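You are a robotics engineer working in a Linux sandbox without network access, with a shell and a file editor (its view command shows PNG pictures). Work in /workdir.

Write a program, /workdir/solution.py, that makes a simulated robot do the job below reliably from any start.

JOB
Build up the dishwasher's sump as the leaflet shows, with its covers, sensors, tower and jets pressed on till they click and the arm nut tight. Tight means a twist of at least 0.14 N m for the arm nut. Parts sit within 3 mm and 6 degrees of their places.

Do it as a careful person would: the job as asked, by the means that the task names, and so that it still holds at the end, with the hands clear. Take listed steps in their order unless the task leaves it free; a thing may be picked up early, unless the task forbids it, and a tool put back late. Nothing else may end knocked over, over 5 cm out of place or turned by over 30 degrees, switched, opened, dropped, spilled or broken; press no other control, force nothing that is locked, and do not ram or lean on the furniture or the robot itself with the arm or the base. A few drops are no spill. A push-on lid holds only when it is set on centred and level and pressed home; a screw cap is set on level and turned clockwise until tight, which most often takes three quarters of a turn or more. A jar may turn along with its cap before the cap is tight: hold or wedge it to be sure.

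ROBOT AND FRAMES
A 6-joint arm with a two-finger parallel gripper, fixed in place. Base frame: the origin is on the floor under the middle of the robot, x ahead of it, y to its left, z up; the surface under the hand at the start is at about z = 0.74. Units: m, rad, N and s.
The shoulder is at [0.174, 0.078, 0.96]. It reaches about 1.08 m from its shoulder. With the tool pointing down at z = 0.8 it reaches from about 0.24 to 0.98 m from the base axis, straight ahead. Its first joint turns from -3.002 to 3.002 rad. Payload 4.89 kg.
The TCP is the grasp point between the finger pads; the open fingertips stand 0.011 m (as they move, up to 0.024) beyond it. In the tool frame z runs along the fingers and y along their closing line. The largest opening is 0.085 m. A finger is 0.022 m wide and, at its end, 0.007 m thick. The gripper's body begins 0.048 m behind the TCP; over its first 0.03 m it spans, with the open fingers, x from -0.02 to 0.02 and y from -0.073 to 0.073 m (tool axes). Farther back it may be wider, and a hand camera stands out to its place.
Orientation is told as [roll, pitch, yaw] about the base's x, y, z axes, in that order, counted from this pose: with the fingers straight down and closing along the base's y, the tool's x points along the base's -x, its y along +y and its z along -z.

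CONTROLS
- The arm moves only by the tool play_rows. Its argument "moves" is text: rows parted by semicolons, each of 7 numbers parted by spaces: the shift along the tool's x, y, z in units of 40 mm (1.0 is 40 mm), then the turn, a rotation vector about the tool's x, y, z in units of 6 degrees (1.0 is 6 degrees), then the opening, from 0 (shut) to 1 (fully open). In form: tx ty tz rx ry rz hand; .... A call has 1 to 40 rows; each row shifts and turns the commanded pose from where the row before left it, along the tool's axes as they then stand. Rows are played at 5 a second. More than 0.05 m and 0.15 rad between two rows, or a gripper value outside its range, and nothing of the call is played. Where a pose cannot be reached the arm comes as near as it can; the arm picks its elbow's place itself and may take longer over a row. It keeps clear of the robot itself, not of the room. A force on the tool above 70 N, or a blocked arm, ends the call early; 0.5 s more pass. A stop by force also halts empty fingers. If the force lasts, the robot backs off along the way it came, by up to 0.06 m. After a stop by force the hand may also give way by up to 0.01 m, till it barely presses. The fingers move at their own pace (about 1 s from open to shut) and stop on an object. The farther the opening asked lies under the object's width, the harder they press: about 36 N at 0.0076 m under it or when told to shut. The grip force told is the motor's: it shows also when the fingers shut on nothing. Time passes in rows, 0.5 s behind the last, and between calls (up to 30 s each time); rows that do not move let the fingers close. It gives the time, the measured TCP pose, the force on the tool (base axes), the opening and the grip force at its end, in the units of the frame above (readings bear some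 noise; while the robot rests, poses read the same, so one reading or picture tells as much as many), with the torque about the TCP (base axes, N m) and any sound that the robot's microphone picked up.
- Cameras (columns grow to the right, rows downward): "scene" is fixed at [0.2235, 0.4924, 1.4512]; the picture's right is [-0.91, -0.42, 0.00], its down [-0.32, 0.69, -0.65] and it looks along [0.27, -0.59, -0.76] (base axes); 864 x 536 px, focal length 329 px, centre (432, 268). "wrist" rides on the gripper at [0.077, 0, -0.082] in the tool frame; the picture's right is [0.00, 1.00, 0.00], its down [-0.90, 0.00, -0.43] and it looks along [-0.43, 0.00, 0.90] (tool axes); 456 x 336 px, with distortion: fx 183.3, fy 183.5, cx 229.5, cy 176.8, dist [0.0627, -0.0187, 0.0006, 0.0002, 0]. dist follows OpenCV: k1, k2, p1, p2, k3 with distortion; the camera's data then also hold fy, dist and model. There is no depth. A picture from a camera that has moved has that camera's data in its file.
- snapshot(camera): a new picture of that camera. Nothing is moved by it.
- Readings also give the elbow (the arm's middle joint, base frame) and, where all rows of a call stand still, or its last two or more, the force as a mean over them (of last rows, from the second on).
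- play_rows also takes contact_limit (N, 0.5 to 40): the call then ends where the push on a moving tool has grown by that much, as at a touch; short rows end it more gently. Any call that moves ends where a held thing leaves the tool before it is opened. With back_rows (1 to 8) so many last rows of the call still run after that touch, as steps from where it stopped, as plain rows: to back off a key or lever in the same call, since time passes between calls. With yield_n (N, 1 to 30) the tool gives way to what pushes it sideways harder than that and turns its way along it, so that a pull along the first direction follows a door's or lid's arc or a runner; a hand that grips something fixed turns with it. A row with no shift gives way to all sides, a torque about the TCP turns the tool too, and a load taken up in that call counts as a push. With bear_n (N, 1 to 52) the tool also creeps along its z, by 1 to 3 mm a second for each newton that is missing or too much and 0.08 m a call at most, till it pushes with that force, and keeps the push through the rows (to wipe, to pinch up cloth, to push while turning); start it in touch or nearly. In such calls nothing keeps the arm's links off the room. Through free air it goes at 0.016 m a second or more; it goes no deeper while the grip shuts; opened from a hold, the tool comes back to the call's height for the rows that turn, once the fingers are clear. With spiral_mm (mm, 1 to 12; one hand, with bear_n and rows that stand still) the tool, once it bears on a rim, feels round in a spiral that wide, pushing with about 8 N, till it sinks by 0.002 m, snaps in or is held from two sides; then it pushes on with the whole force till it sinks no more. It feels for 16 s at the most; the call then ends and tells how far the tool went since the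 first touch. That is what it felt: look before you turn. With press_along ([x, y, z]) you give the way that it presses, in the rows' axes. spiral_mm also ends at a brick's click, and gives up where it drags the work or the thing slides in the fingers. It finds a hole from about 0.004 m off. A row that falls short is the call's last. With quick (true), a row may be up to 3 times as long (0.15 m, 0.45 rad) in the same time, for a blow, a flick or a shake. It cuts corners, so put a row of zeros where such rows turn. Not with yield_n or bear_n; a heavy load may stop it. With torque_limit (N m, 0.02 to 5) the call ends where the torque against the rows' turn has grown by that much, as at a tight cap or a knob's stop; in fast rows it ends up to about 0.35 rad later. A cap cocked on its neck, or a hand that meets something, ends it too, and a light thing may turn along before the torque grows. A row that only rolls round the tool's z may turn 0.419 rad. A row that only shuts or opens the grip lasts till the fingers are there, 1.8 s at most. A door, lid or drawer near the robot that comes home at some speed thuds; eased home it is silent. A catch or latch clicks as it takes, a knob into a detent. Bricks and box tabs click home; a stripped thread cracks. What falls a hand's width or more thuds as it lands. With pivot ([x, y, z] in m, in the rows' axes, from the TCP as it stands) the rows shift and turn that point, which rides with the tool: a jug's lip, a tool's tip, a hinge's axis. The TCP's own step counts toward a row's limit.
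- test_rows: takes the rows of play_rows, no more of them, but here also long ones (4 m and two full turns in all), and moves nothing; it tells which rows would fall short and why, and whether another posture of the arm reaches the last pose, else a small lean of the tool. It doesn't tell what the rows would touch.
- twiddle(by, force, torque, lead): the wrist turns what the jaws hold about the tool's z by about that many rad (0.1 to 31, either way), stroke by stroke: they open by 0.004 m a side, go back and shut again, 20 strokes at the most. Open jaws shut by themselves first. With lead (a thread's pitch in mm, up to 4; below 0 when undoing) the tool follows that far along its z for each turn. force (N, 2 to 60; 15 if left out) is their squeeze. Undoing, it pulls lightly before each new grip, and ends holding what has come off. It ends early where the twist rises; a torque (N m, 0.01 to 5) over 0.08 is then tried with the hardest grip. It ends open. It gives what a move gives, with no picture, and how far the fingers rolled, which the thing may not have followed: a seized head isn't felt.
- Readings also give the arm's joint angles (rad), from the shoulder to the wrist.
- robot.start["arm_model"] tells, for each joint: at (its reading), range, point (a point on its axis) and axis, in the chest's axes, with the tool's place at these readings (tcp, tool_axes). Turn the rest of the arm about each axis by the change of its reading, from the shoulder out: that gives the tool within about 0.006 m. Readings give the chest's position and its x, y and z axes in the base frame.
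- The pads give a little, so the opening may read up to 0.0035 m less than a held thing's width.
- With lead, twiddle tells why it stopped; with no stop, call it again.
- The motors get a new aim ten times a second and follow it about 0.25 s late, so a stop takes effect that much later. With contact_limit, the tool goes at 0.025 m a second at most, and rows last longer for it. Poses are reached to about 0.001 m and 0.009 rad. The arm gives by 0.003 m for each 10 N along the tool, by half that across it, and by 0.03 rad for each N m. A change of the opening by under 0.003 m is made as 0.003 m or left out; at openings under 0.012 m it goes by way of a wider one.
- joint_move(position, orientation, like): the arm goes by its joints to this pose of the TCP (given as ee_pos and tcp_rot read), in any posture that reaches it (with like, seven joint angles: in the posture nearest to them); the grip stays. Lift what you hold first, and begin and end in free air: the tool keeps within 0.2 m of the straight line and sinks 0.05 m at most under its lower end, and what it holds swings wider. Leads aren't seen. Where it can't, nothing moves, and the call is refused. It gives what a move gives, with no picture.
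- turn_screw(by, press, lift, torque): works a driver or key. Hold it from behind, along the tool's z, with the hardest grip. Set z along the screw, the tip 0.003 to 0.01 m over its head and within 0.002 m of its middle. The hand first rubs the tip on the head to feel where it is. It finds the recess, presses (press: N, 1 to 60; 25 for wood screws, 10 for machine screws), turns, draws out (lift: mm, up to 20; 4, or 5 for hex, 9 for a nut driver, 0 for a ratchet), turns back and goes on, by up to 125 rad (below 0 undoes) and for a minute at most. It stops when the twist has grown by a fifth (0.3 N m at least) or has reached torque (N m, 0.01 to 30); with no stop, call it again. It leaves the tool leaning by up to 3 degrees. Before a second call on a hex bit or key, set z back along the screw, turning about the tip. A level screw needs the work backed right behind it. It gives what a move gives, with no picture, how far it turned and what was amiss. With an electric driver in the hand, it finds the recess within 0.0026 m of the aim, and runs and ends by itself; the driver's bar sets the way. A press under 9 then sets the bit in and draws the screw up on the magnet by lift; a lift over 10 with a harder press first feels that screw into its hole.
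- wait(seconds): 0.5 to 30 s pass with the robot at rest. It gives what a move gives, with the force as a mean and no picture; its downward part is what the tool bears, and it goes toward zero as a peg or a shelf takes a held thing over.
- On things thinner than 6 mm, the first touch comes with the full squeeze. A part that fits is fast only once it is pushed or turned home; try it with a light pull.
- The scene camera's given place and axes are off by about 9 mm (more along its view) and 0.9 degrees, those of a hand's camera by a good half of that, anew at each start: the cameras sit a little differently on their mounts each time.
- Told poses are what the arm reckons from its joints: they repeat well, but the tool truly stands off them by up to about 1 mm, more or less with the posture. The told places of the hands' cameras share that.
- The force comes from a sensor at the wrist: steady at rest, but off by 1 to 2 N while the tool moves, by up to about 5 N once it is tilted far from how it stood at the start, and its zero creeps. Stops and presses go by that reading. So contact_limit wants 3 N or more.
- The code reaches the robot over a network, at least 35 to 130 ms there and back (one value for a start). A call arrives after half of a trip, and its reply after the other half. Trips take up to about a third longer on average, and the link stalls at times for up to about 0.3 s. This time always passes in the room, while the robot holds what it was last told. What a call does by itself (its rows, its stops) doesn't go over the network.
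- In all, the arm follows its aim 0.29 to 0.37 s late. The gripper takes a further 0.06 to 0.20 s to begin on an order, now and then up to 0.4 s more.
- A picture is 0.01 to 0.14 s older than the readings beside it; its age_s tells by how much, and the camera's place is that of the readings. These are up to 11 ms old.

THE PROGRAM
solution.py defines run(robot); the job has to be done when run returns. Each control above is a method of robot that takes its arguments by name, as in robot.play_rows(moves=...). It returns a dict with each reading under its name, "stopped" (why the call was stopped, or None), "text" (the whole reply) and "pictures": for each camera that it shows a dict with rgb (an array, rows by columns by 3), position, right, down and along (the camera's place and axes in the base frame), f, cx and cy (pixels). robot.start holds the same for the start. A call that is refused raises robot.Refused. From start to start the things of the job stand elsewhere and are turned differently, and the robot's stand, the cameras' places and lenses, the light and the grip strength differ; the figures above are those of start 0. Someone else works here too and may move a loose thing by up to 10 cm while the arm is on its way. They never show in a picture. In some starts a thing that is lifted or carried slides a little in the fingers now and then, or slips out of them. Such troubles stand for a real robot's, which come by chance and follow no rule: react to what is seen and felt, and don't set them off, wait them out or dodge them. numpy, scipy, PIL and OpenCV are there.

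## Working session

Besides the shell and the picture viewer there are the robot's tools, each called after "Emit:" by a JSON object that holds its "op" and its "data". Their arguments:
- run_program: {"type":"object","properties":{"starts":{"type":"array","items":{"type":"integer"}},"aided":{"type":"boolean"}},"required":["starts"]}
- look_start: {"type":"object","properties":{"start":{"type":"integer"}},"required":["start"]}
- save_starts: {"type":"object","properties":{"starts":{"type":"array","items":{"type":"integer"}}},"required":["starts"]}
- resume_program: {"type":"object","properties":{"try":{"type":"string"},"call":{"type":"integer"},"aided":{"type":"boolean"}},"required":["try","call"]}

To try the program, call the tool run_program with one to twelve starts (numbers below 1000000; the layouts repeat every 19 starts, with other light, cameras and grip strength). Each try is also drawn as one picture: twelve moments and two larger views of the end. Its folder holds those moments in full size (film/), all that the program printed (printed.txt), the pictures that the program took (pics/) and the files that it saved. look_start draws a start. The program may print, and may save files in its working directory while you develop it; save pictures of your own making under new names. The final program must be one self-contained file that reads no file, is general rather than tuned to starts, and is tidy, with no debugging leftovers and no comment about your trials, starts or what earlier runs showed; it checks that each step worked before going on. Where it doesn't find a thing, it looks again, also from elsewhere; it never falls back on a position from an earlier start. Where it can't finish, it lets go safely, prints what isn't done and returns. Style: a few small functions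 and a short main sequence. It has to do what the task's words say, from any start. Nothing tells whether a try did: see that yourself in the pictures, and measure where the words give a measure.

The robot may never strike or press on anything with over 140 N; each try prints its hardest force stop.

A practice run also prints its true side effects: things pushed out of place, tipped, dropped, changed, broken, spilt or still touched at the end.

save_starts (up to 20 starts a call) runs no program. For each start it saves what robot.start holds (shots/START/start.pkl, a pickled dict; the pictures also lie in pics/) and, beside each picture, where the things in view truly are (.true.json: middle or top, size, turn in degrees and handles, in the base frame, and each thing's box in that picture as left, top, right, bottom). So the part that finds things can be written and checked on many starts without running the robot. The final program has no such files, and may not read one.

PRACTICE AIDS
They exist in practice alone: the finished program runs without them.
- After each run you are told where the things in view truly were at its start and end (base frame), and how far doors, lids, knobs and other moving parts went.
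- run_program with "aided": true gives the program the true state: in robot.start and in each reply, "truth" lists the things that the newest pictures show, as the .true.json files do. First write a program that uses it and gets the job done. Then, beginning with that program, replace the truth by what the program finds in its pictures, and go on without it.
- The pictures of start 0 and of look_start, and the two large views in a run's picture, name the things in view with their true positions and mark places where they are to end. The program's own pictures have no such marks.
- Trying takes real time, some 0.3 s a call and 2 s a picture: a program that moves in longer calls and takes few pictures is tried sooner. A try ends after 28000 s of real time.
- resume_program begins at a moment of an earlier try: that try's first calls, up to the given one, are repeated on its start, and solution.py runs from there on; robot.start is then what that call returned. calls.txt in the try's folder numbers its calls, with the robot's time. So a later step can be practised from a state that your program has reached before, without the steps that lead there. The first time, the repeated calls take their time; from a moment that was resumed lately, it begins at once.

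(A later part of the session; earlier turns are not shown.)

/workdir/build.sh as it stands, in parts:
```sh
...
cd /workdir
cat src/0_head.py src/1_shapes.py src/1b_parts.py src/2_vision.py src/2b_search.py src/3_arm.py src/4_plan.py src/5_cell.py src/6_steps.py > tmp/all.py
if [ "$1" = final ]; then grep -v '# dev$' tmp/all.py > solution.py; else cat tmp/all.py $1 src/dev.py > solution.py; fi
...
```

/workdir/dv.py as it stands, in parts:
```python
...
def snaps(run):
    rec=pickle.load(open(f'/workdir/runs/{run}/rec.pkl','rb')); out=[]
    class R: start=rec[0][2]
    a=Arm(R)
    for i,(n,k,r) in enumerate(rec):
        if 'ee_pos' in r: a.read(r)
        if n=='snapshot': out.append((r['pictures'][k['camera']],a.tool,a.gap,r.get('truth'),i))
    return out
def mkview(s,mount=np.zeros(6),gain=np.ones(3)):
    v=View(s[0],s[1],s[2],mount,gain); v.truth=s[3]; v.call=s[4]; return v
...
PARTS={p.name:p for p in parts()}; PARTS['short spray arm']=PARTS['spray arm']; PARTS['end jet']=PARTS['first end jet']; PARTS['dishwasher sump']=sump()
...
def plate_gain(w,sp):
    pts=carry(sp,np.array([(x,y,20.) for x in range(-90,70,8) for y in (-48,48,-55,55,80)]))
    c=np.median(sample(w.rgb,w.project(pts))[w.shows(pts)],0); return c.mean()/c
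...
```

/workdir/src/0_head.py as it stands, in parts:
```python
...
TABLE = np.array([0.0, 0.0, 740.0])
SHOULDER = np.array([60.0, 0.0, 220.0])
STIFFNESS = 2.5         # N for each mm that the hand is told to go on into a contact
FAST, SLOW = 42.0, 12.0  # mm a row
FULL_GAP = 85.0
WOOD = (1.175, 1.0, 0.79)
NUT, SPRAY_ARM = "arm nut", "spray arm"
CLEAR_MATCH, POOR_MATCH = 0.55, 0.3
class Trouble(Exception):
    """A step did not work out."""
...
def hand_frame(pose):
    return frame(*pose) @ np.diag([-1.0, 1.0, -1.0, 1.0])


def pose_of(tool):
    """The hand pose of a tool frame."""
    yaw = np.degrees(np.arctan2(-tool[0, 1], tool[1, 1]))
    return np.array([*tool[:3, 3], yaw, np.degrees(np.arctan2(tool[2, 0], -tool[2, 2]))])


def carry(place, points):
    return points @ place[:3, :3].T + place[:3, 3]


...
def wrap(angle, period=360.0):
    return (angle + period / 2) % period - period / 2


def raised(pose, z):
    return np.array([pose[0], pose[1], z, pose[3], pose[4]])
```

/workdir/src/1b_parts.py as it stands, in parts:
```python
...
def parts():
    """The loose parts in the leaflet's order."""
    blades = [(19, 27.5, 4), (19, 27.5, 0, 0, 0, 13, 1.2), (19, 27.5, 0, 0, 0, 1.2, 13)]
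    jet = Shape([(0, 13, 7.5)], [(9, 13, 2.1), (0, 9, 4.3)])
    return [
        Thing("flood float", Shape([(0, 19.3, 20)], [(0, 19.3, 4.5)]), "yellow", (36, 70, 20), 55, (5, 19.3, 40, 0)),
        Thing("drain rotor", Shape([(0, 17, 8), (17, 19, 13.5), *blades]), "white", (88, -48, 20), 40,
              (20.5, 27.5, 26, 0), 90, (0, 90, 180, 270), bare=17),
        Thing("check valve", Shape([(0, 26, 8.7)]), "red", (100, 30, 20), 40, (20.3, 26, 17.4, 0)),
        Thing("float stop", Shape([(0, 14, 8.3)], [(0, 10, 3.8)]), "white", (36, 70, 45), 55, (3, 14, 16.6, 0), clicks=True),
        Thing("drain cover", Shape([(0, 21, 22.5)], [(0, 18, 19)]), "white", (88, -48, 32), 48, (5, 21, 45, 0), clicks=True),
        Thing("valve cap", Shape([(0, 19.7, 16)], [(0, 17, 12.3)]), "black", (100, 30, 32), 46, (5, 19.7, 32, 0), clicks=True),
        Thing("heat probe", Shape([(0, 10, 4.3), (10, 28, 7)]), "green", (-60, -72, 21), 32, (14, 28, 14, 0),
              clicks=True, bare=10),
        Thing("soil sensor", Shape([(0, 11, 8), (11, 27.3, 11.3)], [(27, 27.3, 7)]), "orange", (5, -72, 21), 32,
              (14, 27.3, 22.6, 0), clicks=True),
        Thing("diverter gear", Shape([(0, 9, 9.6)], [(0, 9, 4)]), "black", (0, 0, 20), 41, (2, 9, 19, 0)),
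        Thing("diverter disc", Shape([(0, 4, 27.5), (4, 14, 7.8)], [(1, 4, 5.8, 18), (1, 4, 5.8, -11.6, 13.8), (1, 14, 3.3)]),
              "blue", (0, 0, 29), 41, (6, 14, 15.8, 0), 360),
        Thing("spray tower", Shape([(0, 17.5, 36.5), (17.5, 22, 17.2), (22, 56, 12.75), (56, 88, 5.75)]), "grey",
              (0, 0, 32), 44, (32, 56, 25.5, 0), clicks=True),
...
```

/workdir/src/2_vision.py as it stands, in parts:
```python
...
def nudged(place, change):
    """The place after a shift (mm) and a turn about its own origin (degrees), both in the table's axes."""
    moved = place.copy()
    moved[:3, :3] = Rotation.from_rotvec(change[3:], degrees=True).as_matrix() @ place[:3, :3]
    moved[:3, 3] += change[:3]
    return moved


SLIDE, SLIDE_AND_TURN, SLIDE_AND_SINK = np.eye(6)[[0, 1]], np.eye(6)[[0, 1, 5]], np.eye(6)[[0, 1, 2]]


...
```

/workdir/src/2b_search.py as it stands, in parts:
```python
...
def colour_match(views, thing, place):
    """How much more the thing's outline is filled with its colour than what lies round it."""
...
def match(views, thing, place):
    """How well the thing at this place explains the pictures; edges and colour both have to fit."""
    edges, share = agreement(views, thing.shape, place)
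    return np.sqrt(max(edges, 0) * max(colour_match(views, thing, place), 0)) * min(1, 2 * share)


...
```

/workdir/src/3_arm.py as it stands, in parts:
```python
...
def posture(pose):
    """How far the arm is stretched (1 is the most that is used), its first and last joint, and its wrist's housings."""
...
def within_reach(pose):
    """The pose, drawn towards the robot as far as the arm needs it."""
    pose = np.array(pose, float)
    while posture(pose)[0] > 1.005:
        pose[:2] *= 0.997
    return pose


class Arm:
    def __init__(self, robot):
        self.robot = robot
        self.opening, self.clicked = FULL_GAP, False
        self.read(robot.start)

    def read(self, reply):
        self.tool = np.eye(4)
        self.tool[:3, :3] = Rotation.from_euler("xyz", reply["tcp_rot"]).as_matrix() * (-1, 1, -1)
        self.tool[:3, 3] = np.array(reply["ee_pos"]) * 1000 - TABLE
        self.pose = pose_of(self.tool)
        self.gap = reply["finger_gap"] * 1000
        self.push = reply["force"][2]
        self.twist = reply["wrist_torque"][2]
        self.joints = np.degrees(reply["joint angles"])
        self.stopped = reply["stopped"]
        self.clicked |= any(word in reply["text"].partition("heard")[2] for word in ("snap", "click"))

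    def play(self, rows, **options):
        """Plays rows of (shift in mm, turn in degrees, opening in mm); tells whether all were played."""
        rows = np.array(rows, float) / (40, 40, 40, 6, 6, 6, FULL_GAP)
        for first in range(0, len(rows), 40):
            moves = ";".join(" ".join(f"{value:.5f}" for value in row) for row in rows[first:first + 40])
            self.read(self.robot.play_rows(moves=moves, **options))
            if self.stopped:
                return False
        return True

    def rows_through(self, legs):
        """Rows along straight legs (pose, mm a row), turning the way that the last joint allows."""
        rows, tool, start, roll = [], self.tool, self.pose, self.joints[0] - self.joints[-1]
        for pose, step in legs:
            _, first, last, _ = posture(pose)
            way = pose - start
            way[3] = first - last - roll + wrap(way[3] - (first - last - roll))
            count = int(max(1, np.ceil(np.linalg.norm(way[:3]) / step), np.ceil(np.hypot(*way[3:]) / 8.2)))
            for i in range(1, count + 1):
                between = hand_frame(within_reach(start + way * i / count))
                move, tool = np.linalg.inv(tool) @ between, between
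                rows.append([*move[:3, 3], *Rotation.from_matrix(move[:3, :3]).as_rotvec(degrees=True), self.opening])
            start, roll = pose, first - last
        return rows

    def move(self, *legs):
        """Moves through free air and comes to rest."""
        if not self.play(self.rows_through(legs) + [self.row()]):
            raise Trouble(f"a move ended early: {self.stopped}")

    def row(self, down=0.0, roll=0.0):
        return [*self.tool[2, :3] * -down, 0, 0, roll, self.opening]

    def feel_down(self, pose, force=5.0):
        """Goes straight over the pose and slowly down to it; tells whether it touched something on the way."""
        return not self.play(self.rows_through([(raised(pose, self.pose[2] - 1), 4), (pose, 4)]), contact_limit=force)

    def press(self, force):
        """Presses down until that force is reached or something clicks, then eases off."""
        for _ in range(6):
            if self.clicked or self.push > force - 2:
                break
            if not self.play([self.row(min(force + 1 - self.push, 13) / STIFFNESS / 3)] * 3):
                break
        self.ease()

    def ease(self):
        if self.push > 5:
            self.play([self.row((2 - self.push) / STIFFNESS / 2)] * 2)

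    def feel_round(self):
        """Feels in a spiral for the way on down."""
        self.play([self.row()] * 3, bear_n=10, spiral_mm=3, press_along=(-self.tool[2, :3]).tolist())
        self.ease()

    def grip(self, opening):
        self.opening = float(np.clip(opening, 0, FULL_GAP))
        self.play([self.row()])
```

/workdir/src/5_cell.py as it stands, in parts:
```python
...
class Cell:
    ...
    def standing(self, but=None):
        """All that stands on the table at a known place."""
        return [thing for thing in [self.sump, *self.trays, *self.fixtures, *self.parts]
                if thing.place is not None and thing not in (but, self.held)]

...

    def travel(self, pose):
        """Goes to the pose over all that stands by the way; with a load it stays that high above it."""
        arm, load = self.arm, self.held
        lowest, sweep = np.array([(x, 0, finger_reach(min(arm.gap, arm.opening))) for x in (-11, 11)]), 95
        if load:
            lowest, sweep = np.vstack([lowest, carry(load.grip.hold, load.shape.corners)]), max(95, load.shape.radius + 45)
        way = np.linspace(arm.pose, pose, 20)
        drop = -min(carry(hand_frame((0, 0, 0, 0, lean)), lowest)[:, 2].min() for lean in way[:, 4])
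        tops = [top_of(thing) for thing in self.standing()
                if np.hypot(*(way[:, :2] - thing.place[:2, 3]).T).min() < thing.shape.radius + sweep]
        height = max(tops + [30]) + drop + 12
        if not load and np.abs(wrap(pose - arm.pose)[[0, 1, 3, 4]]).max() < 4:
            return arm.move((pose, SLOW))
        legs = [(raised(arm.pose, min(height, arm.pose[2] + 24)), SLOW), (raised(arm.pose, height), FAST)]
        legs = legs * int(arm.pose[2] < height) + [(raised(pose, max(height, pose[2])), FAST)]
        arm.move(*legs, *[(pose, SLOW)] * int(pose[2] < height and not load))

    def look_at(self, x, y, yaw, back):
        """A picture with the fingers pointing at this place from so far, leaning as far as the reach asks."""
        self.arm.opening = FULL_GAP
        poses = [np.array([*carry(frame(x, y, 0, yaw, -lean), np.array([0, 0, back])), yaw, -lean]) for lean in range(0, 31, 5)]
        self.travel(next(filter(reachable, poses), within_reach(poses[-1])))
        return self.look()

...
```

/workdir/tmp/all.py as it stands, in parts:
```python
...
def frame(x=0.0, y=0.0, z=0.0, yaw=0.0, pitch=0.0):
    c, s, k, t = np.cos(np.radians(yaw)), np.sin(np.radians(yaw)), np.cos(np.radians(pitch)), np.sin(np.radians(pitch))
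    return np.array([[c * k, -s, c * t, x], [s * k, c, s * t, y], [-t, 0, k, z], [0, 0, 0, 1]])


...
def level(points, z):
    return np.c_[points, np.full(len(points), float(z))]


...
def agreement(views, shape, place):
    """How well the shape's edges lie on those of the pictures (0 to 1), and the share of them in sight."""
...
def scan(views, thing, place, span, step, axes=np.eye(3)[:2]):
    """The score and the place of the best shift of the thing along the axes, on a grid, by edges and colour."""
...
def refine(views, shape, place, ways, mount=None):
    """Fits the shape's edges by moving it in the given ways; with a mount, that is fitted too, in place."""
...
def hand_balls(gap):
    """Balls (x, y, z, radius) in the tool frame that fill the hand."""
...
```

View /workdir/tmp/a.png

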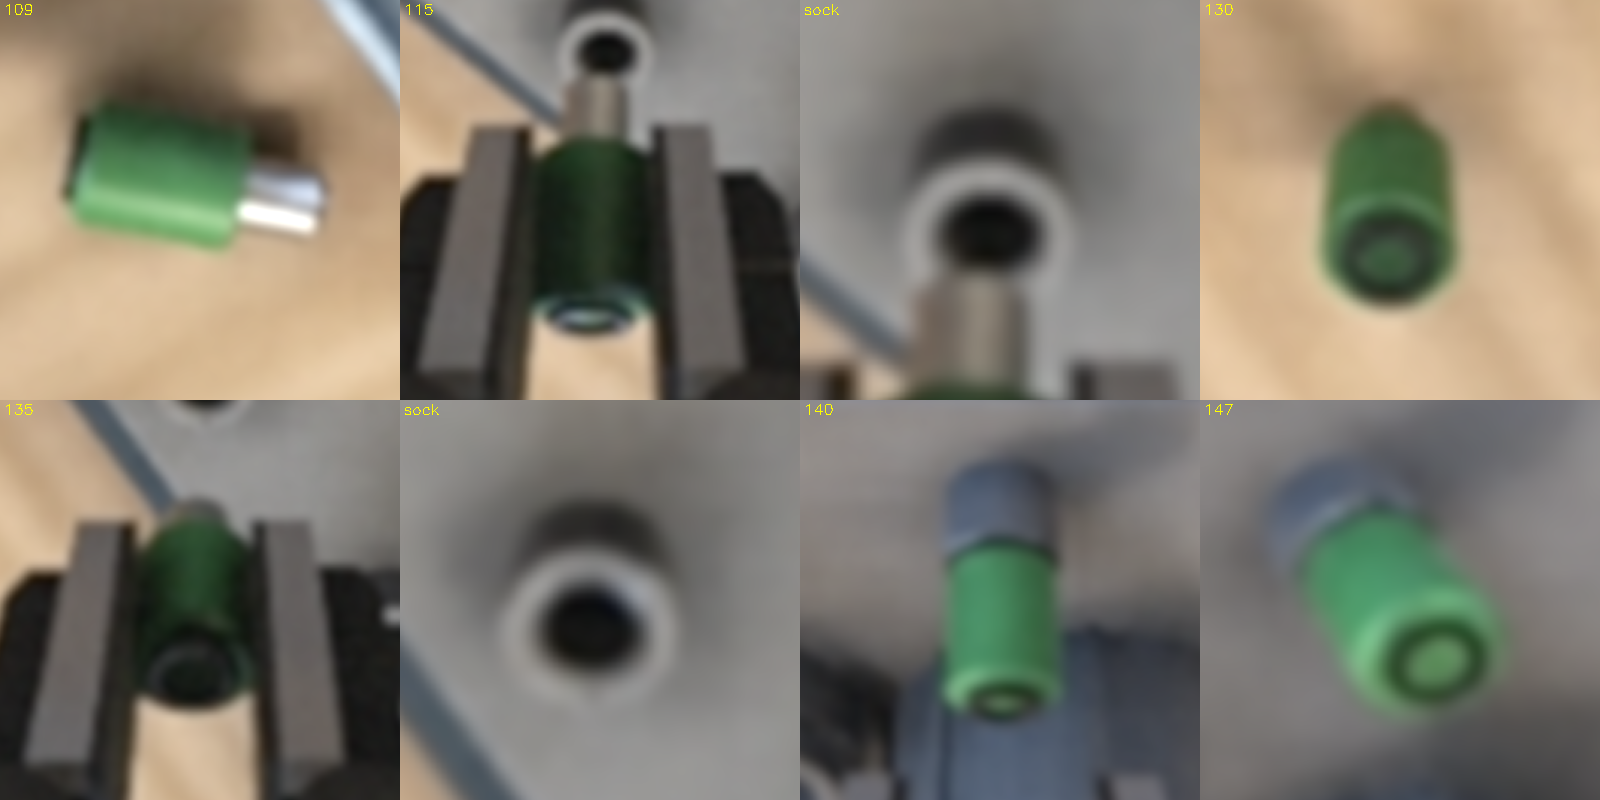

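```bash
cd /workdir && python - <<'E'
import pickle
rec=pickle.load(open(f'runs/012_start0/rec.pkl','rb'))
for i,(n,k,r) in enumerate(rec):
    t={x['name']:x for x in r.get('truth') or []}
    if 'ee_pos' in r: print(i,round(r['ee_pos'][2]*1000-740,1),r['wrist_torque'][2],r['finger_gap'],[(n,[round(v*1000-740,1) for v in t[n]['foot_top_z']],t[n]['yaw']) for n in ('arm nut','short spray arm','spray tower') if n in t])
E
grep -n -i "jet" runs/00[67]_start0/printed.txt runs/009_start0/printed.txt runs/010_start0/printed.txt 2>/dev/null | head; ls runs/007_start0 runs/009_start0 runs/010_start0
```

```text
0 147.4 0.02 0.0297 [('arm nut', [120.0, 135.0], 24.0), ('short spray arm', [94.0, 116.0], -87.0), ('spray tower', [32.0, 121.0], -87.0)]
1 146.0 0.05 0.0297 [('arm nut', [119.0, 134.0], 130.0), ('short spray arm', [94.0, 116.0], -87.0), ('spray tower', [32.0, 120.0], -87.0)]
2 145.0 0.04 0.0297 [('arm nut', [119.0, 134.0], 130.0), ('short spray arm', [94.0, 116.0], -87.0), ('spray tower', [32.0, 121.0], -87.0)]
3 143.5 0.04 0.0297 [('arm nut', [118.0, 133.0], -169.0), ('short spray arm', [94.0, 116.0], -87.0), ('spray tower', [32.0, 121.0], -87.0)]
4 143.6 0.02 0.0301 [('arm nut', [118.0, 133.0], -169.0), ('short spray arm', [94.0, 116.0], -87.0), ('spray tower', [32.0, 121.0], -87.0)]
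5 142.1 0.05 0.0301 [('arm nut', [116.0, 131.0], -108.0), ('short spray arm', [94.0, 116.0], -87.0), ('spray tower', [32.0, 121.0], -87.0)]
6 142.0 0.02 0.0301 [('arm nut', [116.0, 131.0], -108.0), ('short spray arm', [94.0, 116.0], -87.0), ('spray tower', [32.0, 120.0], -87.0)]
7 140.8 0.05 0.0301 [('arm nut', [115.0, 130.0], -47.0), ('short spray arm', [94.0, 116.0], -87.0), ('spray tower', [32.0, 121.0], -87.0)]
8 140.9 0.04 0.0301 [('arm nut', [115.0, 130.0], -47.0), ('short spray arm', [94.0, 116.0], -87.0), ('spray tower', [32.0, 121.0], -87.0)]
9 139.2 0.06 0.0301 [('arm nut', [113.0, 128.0], 14.0), ('short spray arm', [94.0, 116.0], -87.0), ('spray tower', [32.0, 120.0], -87.0)]
11 139.2 0.03 0.0301 [('arm nut', [113.0, 128.0], 14.0), ('short spray arm', [94.0, 116.0], -87.0), ('spray tower', [32.0, 121.0], -87.0)]
12 137.6 0.04 0.0301 [('arm nut', [112.0, 127.0], 75.0), ('short spray arm', [94.0, 116.0], -87.0), ('spray tower', [32.0, 120.0], -87.0)]
14 137.8 0.02 0.0301 [('arm nut', [112.0, 127.0], 75.0), ('short spray arm', [94.0, 116.0], -87.0), ('spray tower', [32.0, 121.0], -87.0)]
15 137.8 0.05 0.0301 [('arm nut', [112.0, 127.0], 67.0), ('short spray arm', [94.0, 116.0], -87.0), ('spray tower', [32.0, 120.0], -87.0)]
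16 137.7 0.03 0.0301 [('arm nut', [112.0, 127.0], 59.0), ('short spray arm', [94.0, 116.0], -87.0), ('spray tower', [32.0, 120.0], -87.0)]
17 137.7 0.06 0.0301 [('arm nut', [112.0, 127.0], 51.0), ('short spray arm', [94.0, 116.0], -87.0), ('spray tower', [32.0, 120.0], -87.0)]
18 137.7 0.06 0.0301 [('arm nut', [112.0, 127.0], 43.0), ('short spray arm', [94.0, 116.0], -87.0), ('spray tower', [32.0, 120.0], -87.0)]
19 137.6 0.04 0.0301 [('arm nut', [112.0, 127.0], 35.0), ('short spray arm', [94.0, 116.0], -87.0), ('spray tower', [32.0, 120.0], -87.0)]
20 137.6 0.05 0.0301 [('arm nut', [111.0, 126.0], 27.0), ('short spray arm', [94.0, 116.0], -87.0), ('spray tower', [32.0, 121.0], -87.0)]
21 137.5 0.05 0.0301 [('arm nut', [111.0, 126.0], 19.0), ('short spray arm', [94.0, 116.0], -87.0), ('spray tower', [32.0, 121.0], -87.0)]
22 137.5 0.06 0.0301 [('arm nut', [111.0, 126.0], 11.0), ('short spray arm', [94.0, 116.0], -87.0), ('spray tower', [32.0, 121.0], -87.0)]
23 137.5 0.05 0.0301 [('arm nut', [111.0, 126.0], 3.0), ('short spray arm', [94.0, 116.0], -87.0), ('spray tower', [32.0, 121.0], -87.0)]
24 137.4 0.06 0.0301 [('arm nut', [111.0, 126.0], -5.0), ('short spray arm', [94.0, 116.0], -87.0), ('spray tower', [32.0, 121.0], -87.0)]
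25 137.4 0.05 0.0301 [('arm nut', [111.0, 126.0], -13.0), ('short spray arm', [94.0, 116.0], -87.0), ('spray tower', [32.0, 121.0], -87.0)]
26 137.3 0.04 0.0301 [('arm nut', [111.0, 126.0], -21.0), ('short spray arm', [94.0, 116.0], -87.0), ('spray tower', [32.0, 121.0], -87.0)]
27 137.3 0.05 0.0301 [('arm nut', [111.0, 126.0], -29.0), ('short spray arm', [94.0, 116.0], -87.0), ('spray tower', [32.0, 121.0], -87.0)]
28 137.2 0.06 0.0301 [('arm nut', [111.0, 126.0], -37.0), ('short spray arm', [94.0, 116.0], -87.0), ('spray tower', [32.0, 121.0], -87.0)]
29 137.2 0.06 0.0301 [('arm nut', [111.0, 126.0], -45.0), ('short spray arm', [94.0, 116.0], -87.0), ('spray tower', [32.0, 121.0], -87.0)]
30 137.1 0.05 0.0301 [('arm nut', [111.0, 126.0], -53.0), ('short spray arm', [94.0, 116.0], -87.0), ('spray tower', [32.0, 121.0], -87.0)]
31 137.1 0.04 0.0301 [('arm nut', [111.0, 126.0], -62.0), ('short spray arm', [94.0, 116.0], -87.0), ('spray tower', [32.0, 121.0], -87.0)]
32 137.1 0.05 0.0301 [('arm nut', [111.0, 126.0], -70.0), ('short spray arm', [94.0, 116.0], -87.0), ('spray tower', [32.0, 121.0], -87.0)]
33 137.2 0.05 0.0301 [('arm nut', [111.0, 126.0], -78.0), ('short spray arm', [94.0, 116.0], -87.0), ('spray tower', [32.0, 121.0], -87.0)]
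34 137.2 0.05 0.0301 [('arm nut', [111.0, 126.0], -86.0), ('short spray arm', [94.0, 116.0], -87.0), ('spray tower', [32.0, 121.0], -87.0)]
35 137.2 0.06 0.0301 [('arm nut', [111.0, 126.0], -94.0), ('short spray arm', [94.0, 116.0], -87.0), ('spray tower', [32.0, 121.0], -87.0)]
36 137.1 0.05 0.0301 [('arm nut', [111.0, 126.0], -102.0), ('short spray arm', [94.0, 116.0], -87.0), ('spray tower', [32.0, 121.0], -87.0)]
37 137.1 0.12 0.0301 [('arm nut', [111.0, 126.0], -110.0), ('short spray arm', [94.0, 116.0], -87.0), ('spray tower', [32.0, 121.0], -87.0)]
38 137.1 0.18 0.0301 [('arm nut', [111.0, 126.0], -117.0), ('short spray arm', [94.0, 116.0], -87.0), ('spray tower', [32.0, 121.0], -87.0)]
39 137.0 0.27 0.0301 [('arm nut', [111.0, 126.0], -125.0), ('short spray arm', [94.0, 116.0], -88.0), ('spray tower', [32.0, 121.0], -88.0)]
40 137.1 0.36 0.0301 [('arm nut', [111.0, 126.0], -132.0), ('short spray arm', [94.0, 116.0], -88.0), ('spray tower', [32.0, 121.0], -88.0)]
42 137.1 0.27 0.0301 [('arm nut', [111.0, 126.0], -132.0), ('short spray arm', [94.0, 116.0], -88.0), ('spray tower', [32.0, 121.0], -88.0)]
43 137.3 0.26 0.0297 [('arm nut', [111.0, 126.0], -132.0), ('short spray arm', [94.0, 116.0], -88.0), ('spray tower', [32.0, 121.0], -88.0)]
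44 137.5 0.23 0.0297 [('arm nut', [111.0, 126.0], -132.0), ('short spray arm', [94.0, 116.0], -88.0), ('spray tower', [32.0, 121.0], -88.0)]
45 137.8 0.2 0.029 [('arm nut', [111.0, 126.0], -132.0), ('short spray arm', [94.0, 116.0], -88.0), ('spray tower', [32.0, 121.0], -88.0)]
46 137.9 0.37 0.029 [('arm nut', [111.0, 126.0], -132.0), ('short spray arm', [94.0, 116.0], -89.0), ('spray tower', [32.0, 121.0], -89.0)]
47 138.0 0.5 0.0297 [('arm nut', [111.0, 126.0], -133.0), ('short spray arm', [94.0, 116.0], -89.0), ('spray tower', [32.0, 121.0], -89.0)]
runs/007_start0/printed.txt:44:end jet grip t195.2 [0.5897, -0.1157, 0.7714] F [-0.5, 0.0, 0.8] gap 0.0147 36.2
runs/007_start0/printed.txt:54:end jet []
runs/007_start0/printed.txt:60:end jet []
runs/007_start0/printed.txt:62:end jet grip t219.6 [0.6063, -0.0741, 0.7715] F [-1.1, 0.9, 3.0] gap 0.0147 35.7
runs/007_start0/printed.txt:72:end jet []
runs/007_start0/printed.txt:78:end jet []
runs/009_start0/printed.txt:55:end jet grip t217.8 [0.5902, -0.1145, 0.7714] F [-0.5, -0.8, 0.8] gap 0.0147 35.8
runs/009_start0/printed.txt:73:end jet [([0.606, -0.074, 0.75], 0, -115.0, [0.744, 0.757]), ([0.651, 0.06, 0.856], 0, -92.0, [0.849, 0.862])]
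runs/009_start0/printed.txt:78:end jet [([0.606, -0.074, 0.75], 0, -115.0, [0.744, 0.757]), ([0.651, 0.061, 0.855], 0, -93.0, [0.848, 0.861])]
runs/009_start0/printed.txt:79:[('dishwasher sump', [0.647, 0.182, 0.767], 0, -87.0), ('short spray arm', [0.646, 0.182, 0.845], 0, -88.0), ('spray tower', [0.646, 0.182, 0.816], 0, -87.0), ('end jet', [0.606, -0.074, 0.75], 0, -115.0), ('end jet', [0.651, 0.061, 0.855], 0, -93.0)]
runs/007_start0:
calls.txt
film
film.png
pics
printed.txt
shots.pkl
solution.py

runs/009_start0:
calls.txt
film
film.png
pics
printed.txt
shots.pkl
solution.py

runs/010_start0:
calls.txt
film
film.png
log.txt
pics
printed.txt
shots.pkl
solution.py
```

```bash
cd /workdir && sed -n 40,80p runs/009_start0/printed.txt | cut -c1-200
```

```text
   yaw 114.0 [0.1, -0.08, 0.05] wall 640
fine t202.9 [0.6462, 0.1823, 0.8828] F [0.1, -0.8, 0.5] gap 0.0297 35.9
   yaw 111.0 [0.11, 0.0, 0.04] wall 650
fine t203.8 [0.6462, 0.1823, 0.8828] F [-0.5, -0.6, 0.5] gap 0.0297 35.8
   yaw 108.0 [0.08, -0.08, 0.05] wall 659
fine t204.6 [0.6463, 0.1823, 0.8828] F [-3.3, -1.8, 0.5] gap 0.0297 35.5
   yaw 105.0 [0.04, 0.0, 0.05] wall 671
fine t205.5 [0.6463, 0.1823, 0.8828] F [-3.5, -1.8, 0.4] gap 0.0297 36.1
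   yaw 102.0 [0.04, -0.02, 0.06] wall 683
fine t206.4 [0.6462, 0.1823, 0.8828] F [0.0, -0.1, 0.8] gap 0.0297 36.1
   yaw 99.0 [-0.08, 0.19, 0.05] wall 692
fine t207.2 [0.6462, 0.1823, 0.8827] F [-3.2, -1.7, 1.4] gap 0.0297 35.6
   yaw 96.0 [-0.05, 0.15, 0.04] wall 702
arm nut [([0.646, 0.182, 0.861], 0, -13.0, [0.853, 0.868])]
[([0.646, 0.181, 0.845], 0, -87.0, [0.834, 0.856])] [([0.646, 0.182, 0.816], 0, -87.0, [0.772, 0.86])] [([0.647, 0.182, 0.767], 0, -87.0, [0.74, 0.795])]
end jet grip t217.8 [0.5902, -0.1145, 0.7714] F [-0.5, -0.8, 0.8] gap 0.0147 35.8
over t221.1 [0.6526, 0.0565, 0.8868] F [-0.4, -0.1, 0.5] gap 0.0147 35.5
down t223.2 [0.6527, 0.0582, 0.8683] F [0.0, 0.7, 2.0] gap 0.0147 35.8 stopped in row 7: the force on the tool changed by as much as was asked; the commanded pose now lies on the row's line, as far al
foot at 100.9
press t224.1 [0.6527, 0.0583, 0.8671] F [-0.7, 3.4, 6.5] gap 0.0147 35.5
foot at 99.7
press t225.1 [0.6535, 0.0583, 0.8662] F [-1.7, 1.9, 13.3] gap 0.0147 35.6
foot at 98.8
press t225.9 [0.6533, 0.0598, 0.8599] F [-1.7, 5.1, 9.6] gap 0.015 36.3
foot at 92.5
press t226.8 [0.6533, 0.0596, 0.8589] F [-1.7, 7.8, 14.8] gap 0.015 35.2
foot at 91.5
press t227.7 [0.6537, 0.0596, 0.8576] F [-2.5, 8.2, 21.5] gap 0.015 35.7
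foot at 90.2
press t228.5 [0.6546, 0.0596, 0.8568] F [-2.6, 7.8, 27.4] gap 0.015 35.9
foot at 89.4
press t229.4 [0.6546, 0.06, 0.8542] F [-2.4, 7.3, 30.3] gap 0.015 35.8
foot at 86.8
end jet [([0.606, -0.074, 0.75], 0, -115.0, [0.744, 0.757]), ([0.651, 0.06, 0.856], 0, -92.0, [0.849, 0.862])]
touch t236.3 [0.6528, 0.0568, 0.8711] F [-0.8, -0.2, 3.0] gap 0.0 28.2
push t237.1 [0.6529, 0.0569, 0.8695] F [-0.3, -1.8, 8.3] gap 0.0 28.6
push t238.0 [0.6534, 0.0567, 0.8682] F [-0.6, -1.3, 14.8] gap 0.0 27.9
push t238.9 [0.6537, 0.057, 0.8666] F [-1.2, -1.4, 19.1] gap 0.0 25.8 heard: snap
end jet [([0.606, -0.074, 0.75], 0, -115.0, [0.744, 0.757]), ([0.651, 0.061, 0.855], 0, -93.0, [0.848, 0.861])]
[('dishwasher sump', [0.647, 0.182, 0.767], 0, -87.0), ('short spray arm', [0.646, 0.182, 0.845], 0, -88.0), ('spray tower', [0.646, 0.182, 0.816], 0, -87.0), ('end jet', [0.606, -0.074, 0.75], 0, -11
wall 931.0518655776978
```

```bash
cd /workdir && cp -r src tmp/src_v1 && python - <<'E'
import re
def sub(f,a,b):
    s=open(f).read(); assert s.count(a)==1,(f,a,s.count(a)); open(f,'w').write(s.replace(a,b))
sub('src/0_head.py','''STIFFNESS = 2.5         # N for each mm that the hand is told to go on into a contact
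''','''GIVE = np.array([0.12, 0.12, 0.4])  # mm that the hand is told to go on into a contact for each N
''')
sub('src/0_head.py','NUT, SPRAY_ARM = "arm nut", "spray arm"','NUT, SPRAY_ARM, TOWER = "arm nut", "spray arm", "spray tower"')
sub('src/1b_parts.py','(20.5, 27.5, 26, 0), 90','(21.2, 27.5, 26.5, 0), 90')
sub('src/1b_parts.py','(20.3, 26, 17.4, 0)','(21, 26, 17.4, 0)')
sub('src/1b_parts.py','(-60, -72, 21), 32','(-60, -72, 22.3), 32')
s=open('src/3_arm.py').read()
s=s[:s.index('class Arm:')]+'''class Arm:
    def __init__(self, robot):
        self.robot = robot
        self.opening, self.clicked, self.popped = FULL_GAP, False, False
        self.read(robot.start)
        self.aim, self.unloaded = self.tool, self.force

    def read(self, reply):
        self.tool = np.eye(4)
        self.tool[:3, :3] = Rotation.from_euler("xyz", reply["tcp_rot"]).as_matrix() * (-1, 1, -1)
        self.tool[:3, 3] = np.array(reply["ee_pos"]) * 1000 - TABLE
        self.pose = pose_of(self.tool)
        self.gap = reply["finger_gap"] * 1000
        self.force, self.twist = np.array(reply["force"]), reply["wrist_torque"][2]
        self.joints = np.degrees(reply["joint angles"])
        self.stopped = reply["stopped"]
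        heard = reply["text"].partition("heard")[2]
        self.clicked |= "snap" in heard or "click" in heard
        self.popped |= "pop" in heard

    def play(self, rows, **options):
        """Plays rows of (shift in mm, turn in degrees, opening in mm); tells whether all were played."""
        for batch in np.split(np.array(rows, float), range(40, len(rows), 40)):
            moves = ";".join(" ".join(f"{value:.5f}" for value in row) for row in batch / (40, 40, 40, 6, 6, 6, FULL_GAP))
            self.read(self.robot.play_rows(moves=moves, **options))
            for row in batch:
                self.aim = self.aim @ nudged(np.eye(4), row[:6])
            if self.stopped or "bear_n" in options:
                self.aim = self.tool
            if self.stopped and "left the tool" in self.stopped:
                raise Trouble("it slipped out of the fingers")
            if self.stopped:
                return False
        return True

    def rows_through(self, legs):
        """Rows along straight legs (pose, mm a row), turning the way that the last joint allows."""
        rows, tool, start, roll = [], self.aim, pose_of(self.aim), self.joints[0] - self.joints[-1]
        for pose, step in legs:
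            _, first, last, _ = posture(pose)
            way = pose - start
            way[3] = first - last - roll + wrap(way[3] - (first - last - roll))
            count = int(max(1, np.ceil(np.linalg.norm(way[:3]) / step), np.ceil(np.hypot(*way[3:]) / 8.2)))
            for i in range(1, count + 1):
                between = hand_frame(within_reach(start + way * i / count))
                rows.append([*change_between(tool, between), self.opening])
                tool = between
            start, roll = pose, first - last
        return rows

    def move(self, *legs):
        """Moves through free air and comes to rest. The aim is drawn towards the readings, which wander round it."""
        if not self.play(self.rows_through(legs) + [self.row()]):
            raise Trouble(f"a move ended early: {self.stopped}")
        self.aim = self.aim @ nudged(np.eye(4), 0.3 * change_between(self.aim, self.tool))
        self.unloaded = self.force

    def row(self, shift=(0, 0, 0), roll=0.0):
        return [*shift @ self.tool[:3, :3], 0, 0, roll, self.opening]

    def feel_down(self, pose, force=5.0):
        """Goes straight over the pose and slowly down to it; tells whether it touched something on the way."""
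        legs = [(raised(pose, max(self.pose[2] - 1, pose[2])), 4), (pose, 4)]
        touched = not self.play(self.rows_through(legs), contact_limit=force)
        if touched and "row's line" in self.stopped:
            self.aim = hand_frame(raised(pose, self.pose[2]))
        return touched

    def load(self):
        return self.force - self.unloaded

    def bear(self, push):
        """Takes one step towards pressing straight down with that force."""
        return self.play([self.row(np.maximum(self.load() - (0, 0, push), -13) * GIVE / 3)] * 3)

    def press(self, push):
        """Presses down until that force is reached or something clicks, then eases off."""
        for _ in range(7):
            if self.clicked or self.load()[2] > push - 3 or not self.bear(push):
                break
        self.ease()

    def ease(self):
        if np.linalg.norm(self.load()) > 5:
            self.bear(2)

    def grip(self, opening):
        self.opening = float(np.clip(opening, 0, FULL_GAP))
        self.play([self.row()])
'''
open('src/3_arm.py','w').write(s)
sub('src/2_vision.py','''SLIDE, SLIDE_AND_TURN, SLIDE_AND_SINK = np.eye(6)[[0, 1]], np.eye(6)[[0, 1, 5]], np.eye(6)[[0, 1, 2]]
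''','''def change_between(start, end):
    """The shift and the turn that lead from one frame to the other, in the first one's axes."""
    move = np.linalg.inv(start) @ end
    return np.append(move[:3, 3], Rotation.from_matrix(move[:3, :3]).as_rotvec(degrees=True))


SLIDE, SLIDE_AND_TURN = np.eye(6)[[0, 1]], np.eye(6)[[0, 1, 5]]
''')
s=open('src/5_cell.py').read()
a=s.index('    def travel(self, pose):'); b=s.index('    def look_at(')
s=s[:a]+'''    def part(self, name):
        return next(part for part in self.parts if part.name == name)

    def safe_height(self, pose):
        """The height at which the hand and its load pass over all that stands on the way to the pose."""
        arm, load, way = self.arm, self.held, np.linspace(self.arm.pose, pose, 25)
        balls = np.vstack([hand_balls(round(gap))[::2] for gap in (arm.gap, arm.opening)]
                          + ([level(carry(load.grip.hold, load.shape.corners), 0)] if load else []))
        points = np.array([carry(hand_frame((0, 0, 0, 0, lean)), balls[:, :3]) for lean in way[::6, 4]])
        sweep, drop = np.hypot(points[..., 0], points[..., 1]) + balls[:, 3] + 40, balls[:, 3] - points[..., 2]
        height = 32 + drop.max()
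        for thing in self.standing():
            corners = carry(thing.place, thing.shape.corners)
            away = np.hypot(*(way[:, :2] - corners.mean(0)[:2]).T).min() - np.hypot(*(corners - corners.mean(0))[:, :2].T).max()
            height = max(height, corners[:, 2].max() + drop[sweep > away].max(initial=-np.inf))
        return height + 12

    def travel(self, pose):
        """Goes to the pose over all that stands by the way; with a load it stays that high above it."""
        arm, height = self.arm, self.safe_height(pose)
        if not self.held and np.abs(wrap(pose - arm.pose)[[0, 1, 3, 4]]).max() < 4:
            return arm.move((pose, SLOW))
        legs = [(raised(arm.pose, min(height, arm.pose[2] + 24)), SLOW), (raised(arm.pose, height), FAST)]
        legs = legs * int(arm.pose[2] < height) + [(raised(pose, max(height, pose[2])), FAST)]
        arm.move(*legs, *[(pose, SLOW)] * int(pose[2] < height and not self.held))

'''+s[b:]
open('src/5_cell.py','w').write(s)
E
grep -n "wrap(pose" src/*.py
```

```text
src/5_cell.py:49:        if not self.held and np.abs(wrap(pose - arm.pose)[[0, 1, 3, 4]]).max() < 4:
src/6_steps.py:73:    if np.abs(wrap(pose - cell.arm.pose)).max() > 4:
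```

```bash
cd /workdir && cat >> dv.py <<'E'
import re
def runlog(run):
    """mount, sump place, gain, snapshots by call, list of (tag, name, last snapshot call)"""
    txt=open(f'/workdir/runs/{run}/log.txt').read()
    g=re.findall(r'calibrated \[([^]]*)\] \[([^]]*)\] (\S+)',txt)[-1]
    m=np.array(g[0].split(),float); sp=frame(*map(float,g[1].split()),0,float(g[2]))
    S={s[4]:s for s in snaps(run)}; ev=[]; last=None; cal=None
    for l in txt.split('\n'):
        k=re.match(r'   #(\d+) snapshot',l)
        if k: last=int(k.group(1))
        if 'calibrated' in l: cal=last
        k=re.match(r'  (close|hold|seated|identify) ([a-z ]+?) [\d\[]',l)
        if k: ev.append((k.group(1),k.group(2),last))
    gain=plate_gain(mkview(S[cal],m),sp)
    return m,sp,gain,S,ev
E
cat > tmp/seat.py <<'E'
exec(open('dv.py').read())
for run in sys.argv[1:]:
    m,sp,gain,S,ev=runlog(run); done=set()
    for tag,name,c in ev:
        if tag not in('hold','seated') or (tag,name) in done: continue
        done.add((tag,name))
        p=PARTS[name]; v=mkview(S[c],m,gain)
        seats=[sp@frame(*p.seat,t) for t in range(0,360,p.period or 360)]
        seat=seats[0]
        pl=refine([v],p.shape,scan([v],p,seat,4,1)[1],SLIDE_AND_TURN if p.period else SLIDE)
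        off=change_between(seat,pl)
        print(run[-7:],tag[:4],name.ljust(14),'m%.2f e%.2f c%.2f'%(match([v],p,pl),agreement([v],p.shape,pl)[0],colour_match([v],p,pl)),off[[0,1,5]].round(1),end='  |  ' if tag=='hold' else '\n')
    print()
E
python tmp/seat.py 013_start0 013_start3 013_start10
```

```text
_start0 hold flood float    m0.04 e0.01 c0.16 [3. 1. 0.]  |  _start0 seat flood float    m0.70 e0.57 c0.85 [-0.4 -0.9  0. ]
_start0 hold drain rotor    m0.00 e0.15 c-0.44 [ 2.7 -0.2 -0.7]  |  _start0 seat drain rotor    m0.60 e0.51 c0.71 [0.3 0.8 0.8]
_start0 hold check valve    m0.00 e0.36 c-0.05 [-0.2 -3.   0. ]  |  _start0 seat check valve    m0.51 e0.40 c0.65 [-0.2 -0.2  0. ]
_start0 hold float stop     m0.00 e0.17 c-0.05 [ 3.8 -0.7  0. ]  |  _start0 seat float stop     m0.51 e0.48 c0.55 [-0.4  0.7  0. ]
_start0 hold drain cover    m0.29 e0.23 c0.37 [4.3 0.4 0. ]  |  _start0 seat drain cover    m0.61 e0.67 c0.56 [-0.2  0.8  0. ]
_start0 hold valve cap      m0.17 e0.19 c0.14 [-4.4 -3.8  0. ]  |  _start0 seat valve cap      m0.65 e0.57 c0.75 [-0.4  0.4  0. ]
_start0 hold heat probe     m0.00 e0.29 c-0.03 [3.  3.6 0. ]  |  _start0 seat heat probe     m0.45 e0.25 c0.81 [-1.6 -2.   0. ]
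_start0 hold soil sensor    m0.26 e0.23 c0.30 [-0.7  2.5  0. ]  |  _start0 seat soil sensor    m0.67 e0.51 c0.89 [-0.1  0.2  0. ]
_start0 hold diverter gear  m0.14 e0.10 c0.20 [-4.3  1.1  0. ]  |  _start0 seat diverter gear  m0.29 e0.28 c0.31 [0.9 0.6 0. ]
_start0 hold diverter disc  m0.11 e0.15 c0.09 [ 3.3 -1.  -2.4]  |  _start0 seat diverter disc  m0.70 e0.56 c0.86 [-0.2  0.4 -0.4]
_start0 hold spray tower    m0.21 e0.11 c0.40 [2.5 2.1 0. ]  |  _start0 seat spray tower    m0.52 e0.51 c0.52 [-0.2  0.1  0. ]
_start0 hold fine filter    m0.27 e0.28 c0.26 [ 5.2 -4.7  0. ]  |  _start0 seat fine filter    m0.43 e0.39 c0.47 [0.4 0.4 0. ]
_start0 hold flat screen    m0.17 e0.08 c0.33 [ 2.  -3.8  0.3]  |  _start0 seat flat screen    m0.39 e0.51 c0.29 [-0.6  0.4  0.3]
_start0 hold coarse filter  m0.20 e0.26 c0.15 [ 1.4  0.3 -0.2]  |  _start0 seat coarse filter  m0.65 e0.56 c0.76 [ 1.2  0.4 -0.3]
_start0 hold arm bearing    m0.30 e0.26 c0.33 [ 0.6 -1.9  0. ]  |  _start0 seat arm bearing    m0.25 e0.26 c0.25 [-1.1  0.7  0. ]

_start3 hold flood float    m0.03 e0.01 c0.16 [0.5 2.8 0. ]  |  _start3 seat flood float    m0.70 e0.58 c0.84 [0.1 0.2 0. ]
_start3 hold drain rotor    m0.00 e0.16 c-0.30 [ 2.9  0.1 -0.3]  |  _start3 seat drain rotor    m0.54 e0.51 c0.57 [0.5 1.2 1.1]
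_start3 hold check valve    m0.02 e0.30 c0.00 [-0.  -2.8  0. ]  |  _start3 seat check valve    m0.49 e0.37 c0.64 [-0.4  0.1  0. ]
_start3 hold float stop     m0.14 e0.22 c0.09 [-3.4 -6.2  0. ]  |  _start3 seat float stop     m0.34 e0.43 c0.30 [-0.1  1.   0. ]
_start3 hold drain cover    m0.24 e0.25 c0.22 [4.  2.2 0. ]  |  _start3 seat drain cover    m0.54 e0.67 c0.43 [-0.   0.8  0. ]
_start3 hold valve cap      m0.00 e0.24 c-0.10 [ 0.1 -0.5  0. ]  |  _start3 seat valve cap      m0.65 e0.58 c0.74 [-0.1  0.4  0. ]
_start3 hold heat probe     m0.21 e0.18 c0.25 [-3.5  4.7  0. ]  |  _start3 seat heat probe     m0.57 e0.34 c0.95 [-0.2  3.6  0. ]
_start3 hold soil sensor    m0.00 e0.28 c-0.05 [ 0.1 -4.6  0. ]  |  _start3 seat soil sensor    m0.62 e0.48 c0.80 [-0.2  1.   0. ]
_start3 hold diverter gear  m0.06 e0.10 c0.03 [-1.3  4.6  0. ]  |  _start3 seat diverter gear  m0.29 e0.24 c0.36 [ 0.6 -0.1  0. ]
_start3 hold diverter disc  m0.08 e0.16 c0.05 [ 0.5 -1.  -0.2]  |  _start3 seat diverter disc  m0.66 e0.56 c0.78 [0.1 0.5 1.6]
_start3 hold spray tower    m0.00 e0.17 c-0.03 [-1.2  4.3  0. ]  |  _start3 seat spray tower    m0.44 e0.51 c0.38 [-0.2 -0.1  0. ]
_start3 hold fine filter    m0.24 e0.30 c0.20 [ 2.2 -6.8  0. ]  |  _start3 seat fine filter    m0.32 e0.36 c0.29 [-0.1  0.1  0. ]
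_start3 hold flat screen    m0.10 e0.05 c0.20 [ 5.  -0.7  1.4]  |  _start3 seat flat screen    m0.39 e0.54 c0.28 [-1.3  0.5  0.2]
_start3 hold coarse filter  m0.19 e0.24 c0.16 [ 0.7  0.  -2.8]  |  _start3 seat coarse filter  m0.68 e0.60 c0.76 [0.6 0.1 0.4]
_start3 hold arm bearing    m0.29 e0.32 c0.25 [ 2.  -0.4  0. ]  |  _start3 seat arm bearing    m0.39 e0.39 c0.39 [-0.4  1.2  0. ]
_start3 hold spray arm      m0.15 e0.12 c0.17 [ 2.7  3.3 -0.4]  |  _start3 seat spray arm      m0.49 e0.44 c0.55 [ 2.4  0.7 -0.3]
_start3 hold arm nut        m0.48 e0.30 c0.80 [-3.3 -4.   0. ]  |  
start10 hold flood float    m0.00 e0.06 c-0.02 [-2.7 -5.1  0. ]  |  start10 seat flood float    m0.69 e0.56 c0.84 [-0.1  0.4  0. ]
start10 hold drain rotor    m0.00 e0.17 c-0.38 [ 2.6 -0.8  0.3]  |  start10 seat drain rotor    m0.52 e0.45 c0.60 [ 0.1 -0.   0.3]
start10 hold check valve    m0.00 e0.39 c0.00 [ 0.1 -2.7  0. ]  |  start10 seat check valve    m0.51 e0.40 c0.64 [0.2 0.2 0. ]
start10 hold float stop     m0.15 e0.23 c0.09 [-3.5 -6.   0. ]  |  start10 seat float stop     m0.53 e0.54 c0.52 [-0.3  0.2  0. ]
start10 hold drain cover    m0.28 e0.21 c0.38 [3.1 4.  0. ]  |  start10 seat drain cover    m0.60 e0.67 c0.53 [-0.1  0.4  0. ]
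start10 hold valve cap      m0.21 e0.19 c0.22 [ 0.1 -0.2  0. ]  |  start10 seat valve cap      m0.63 e0.55 c0.73 [-0.1  0.3  0. ]
start10 hold heat probe     m0.00 e0.20 c-0.02 [ 1.8 -1.2  0. ]  |  
```

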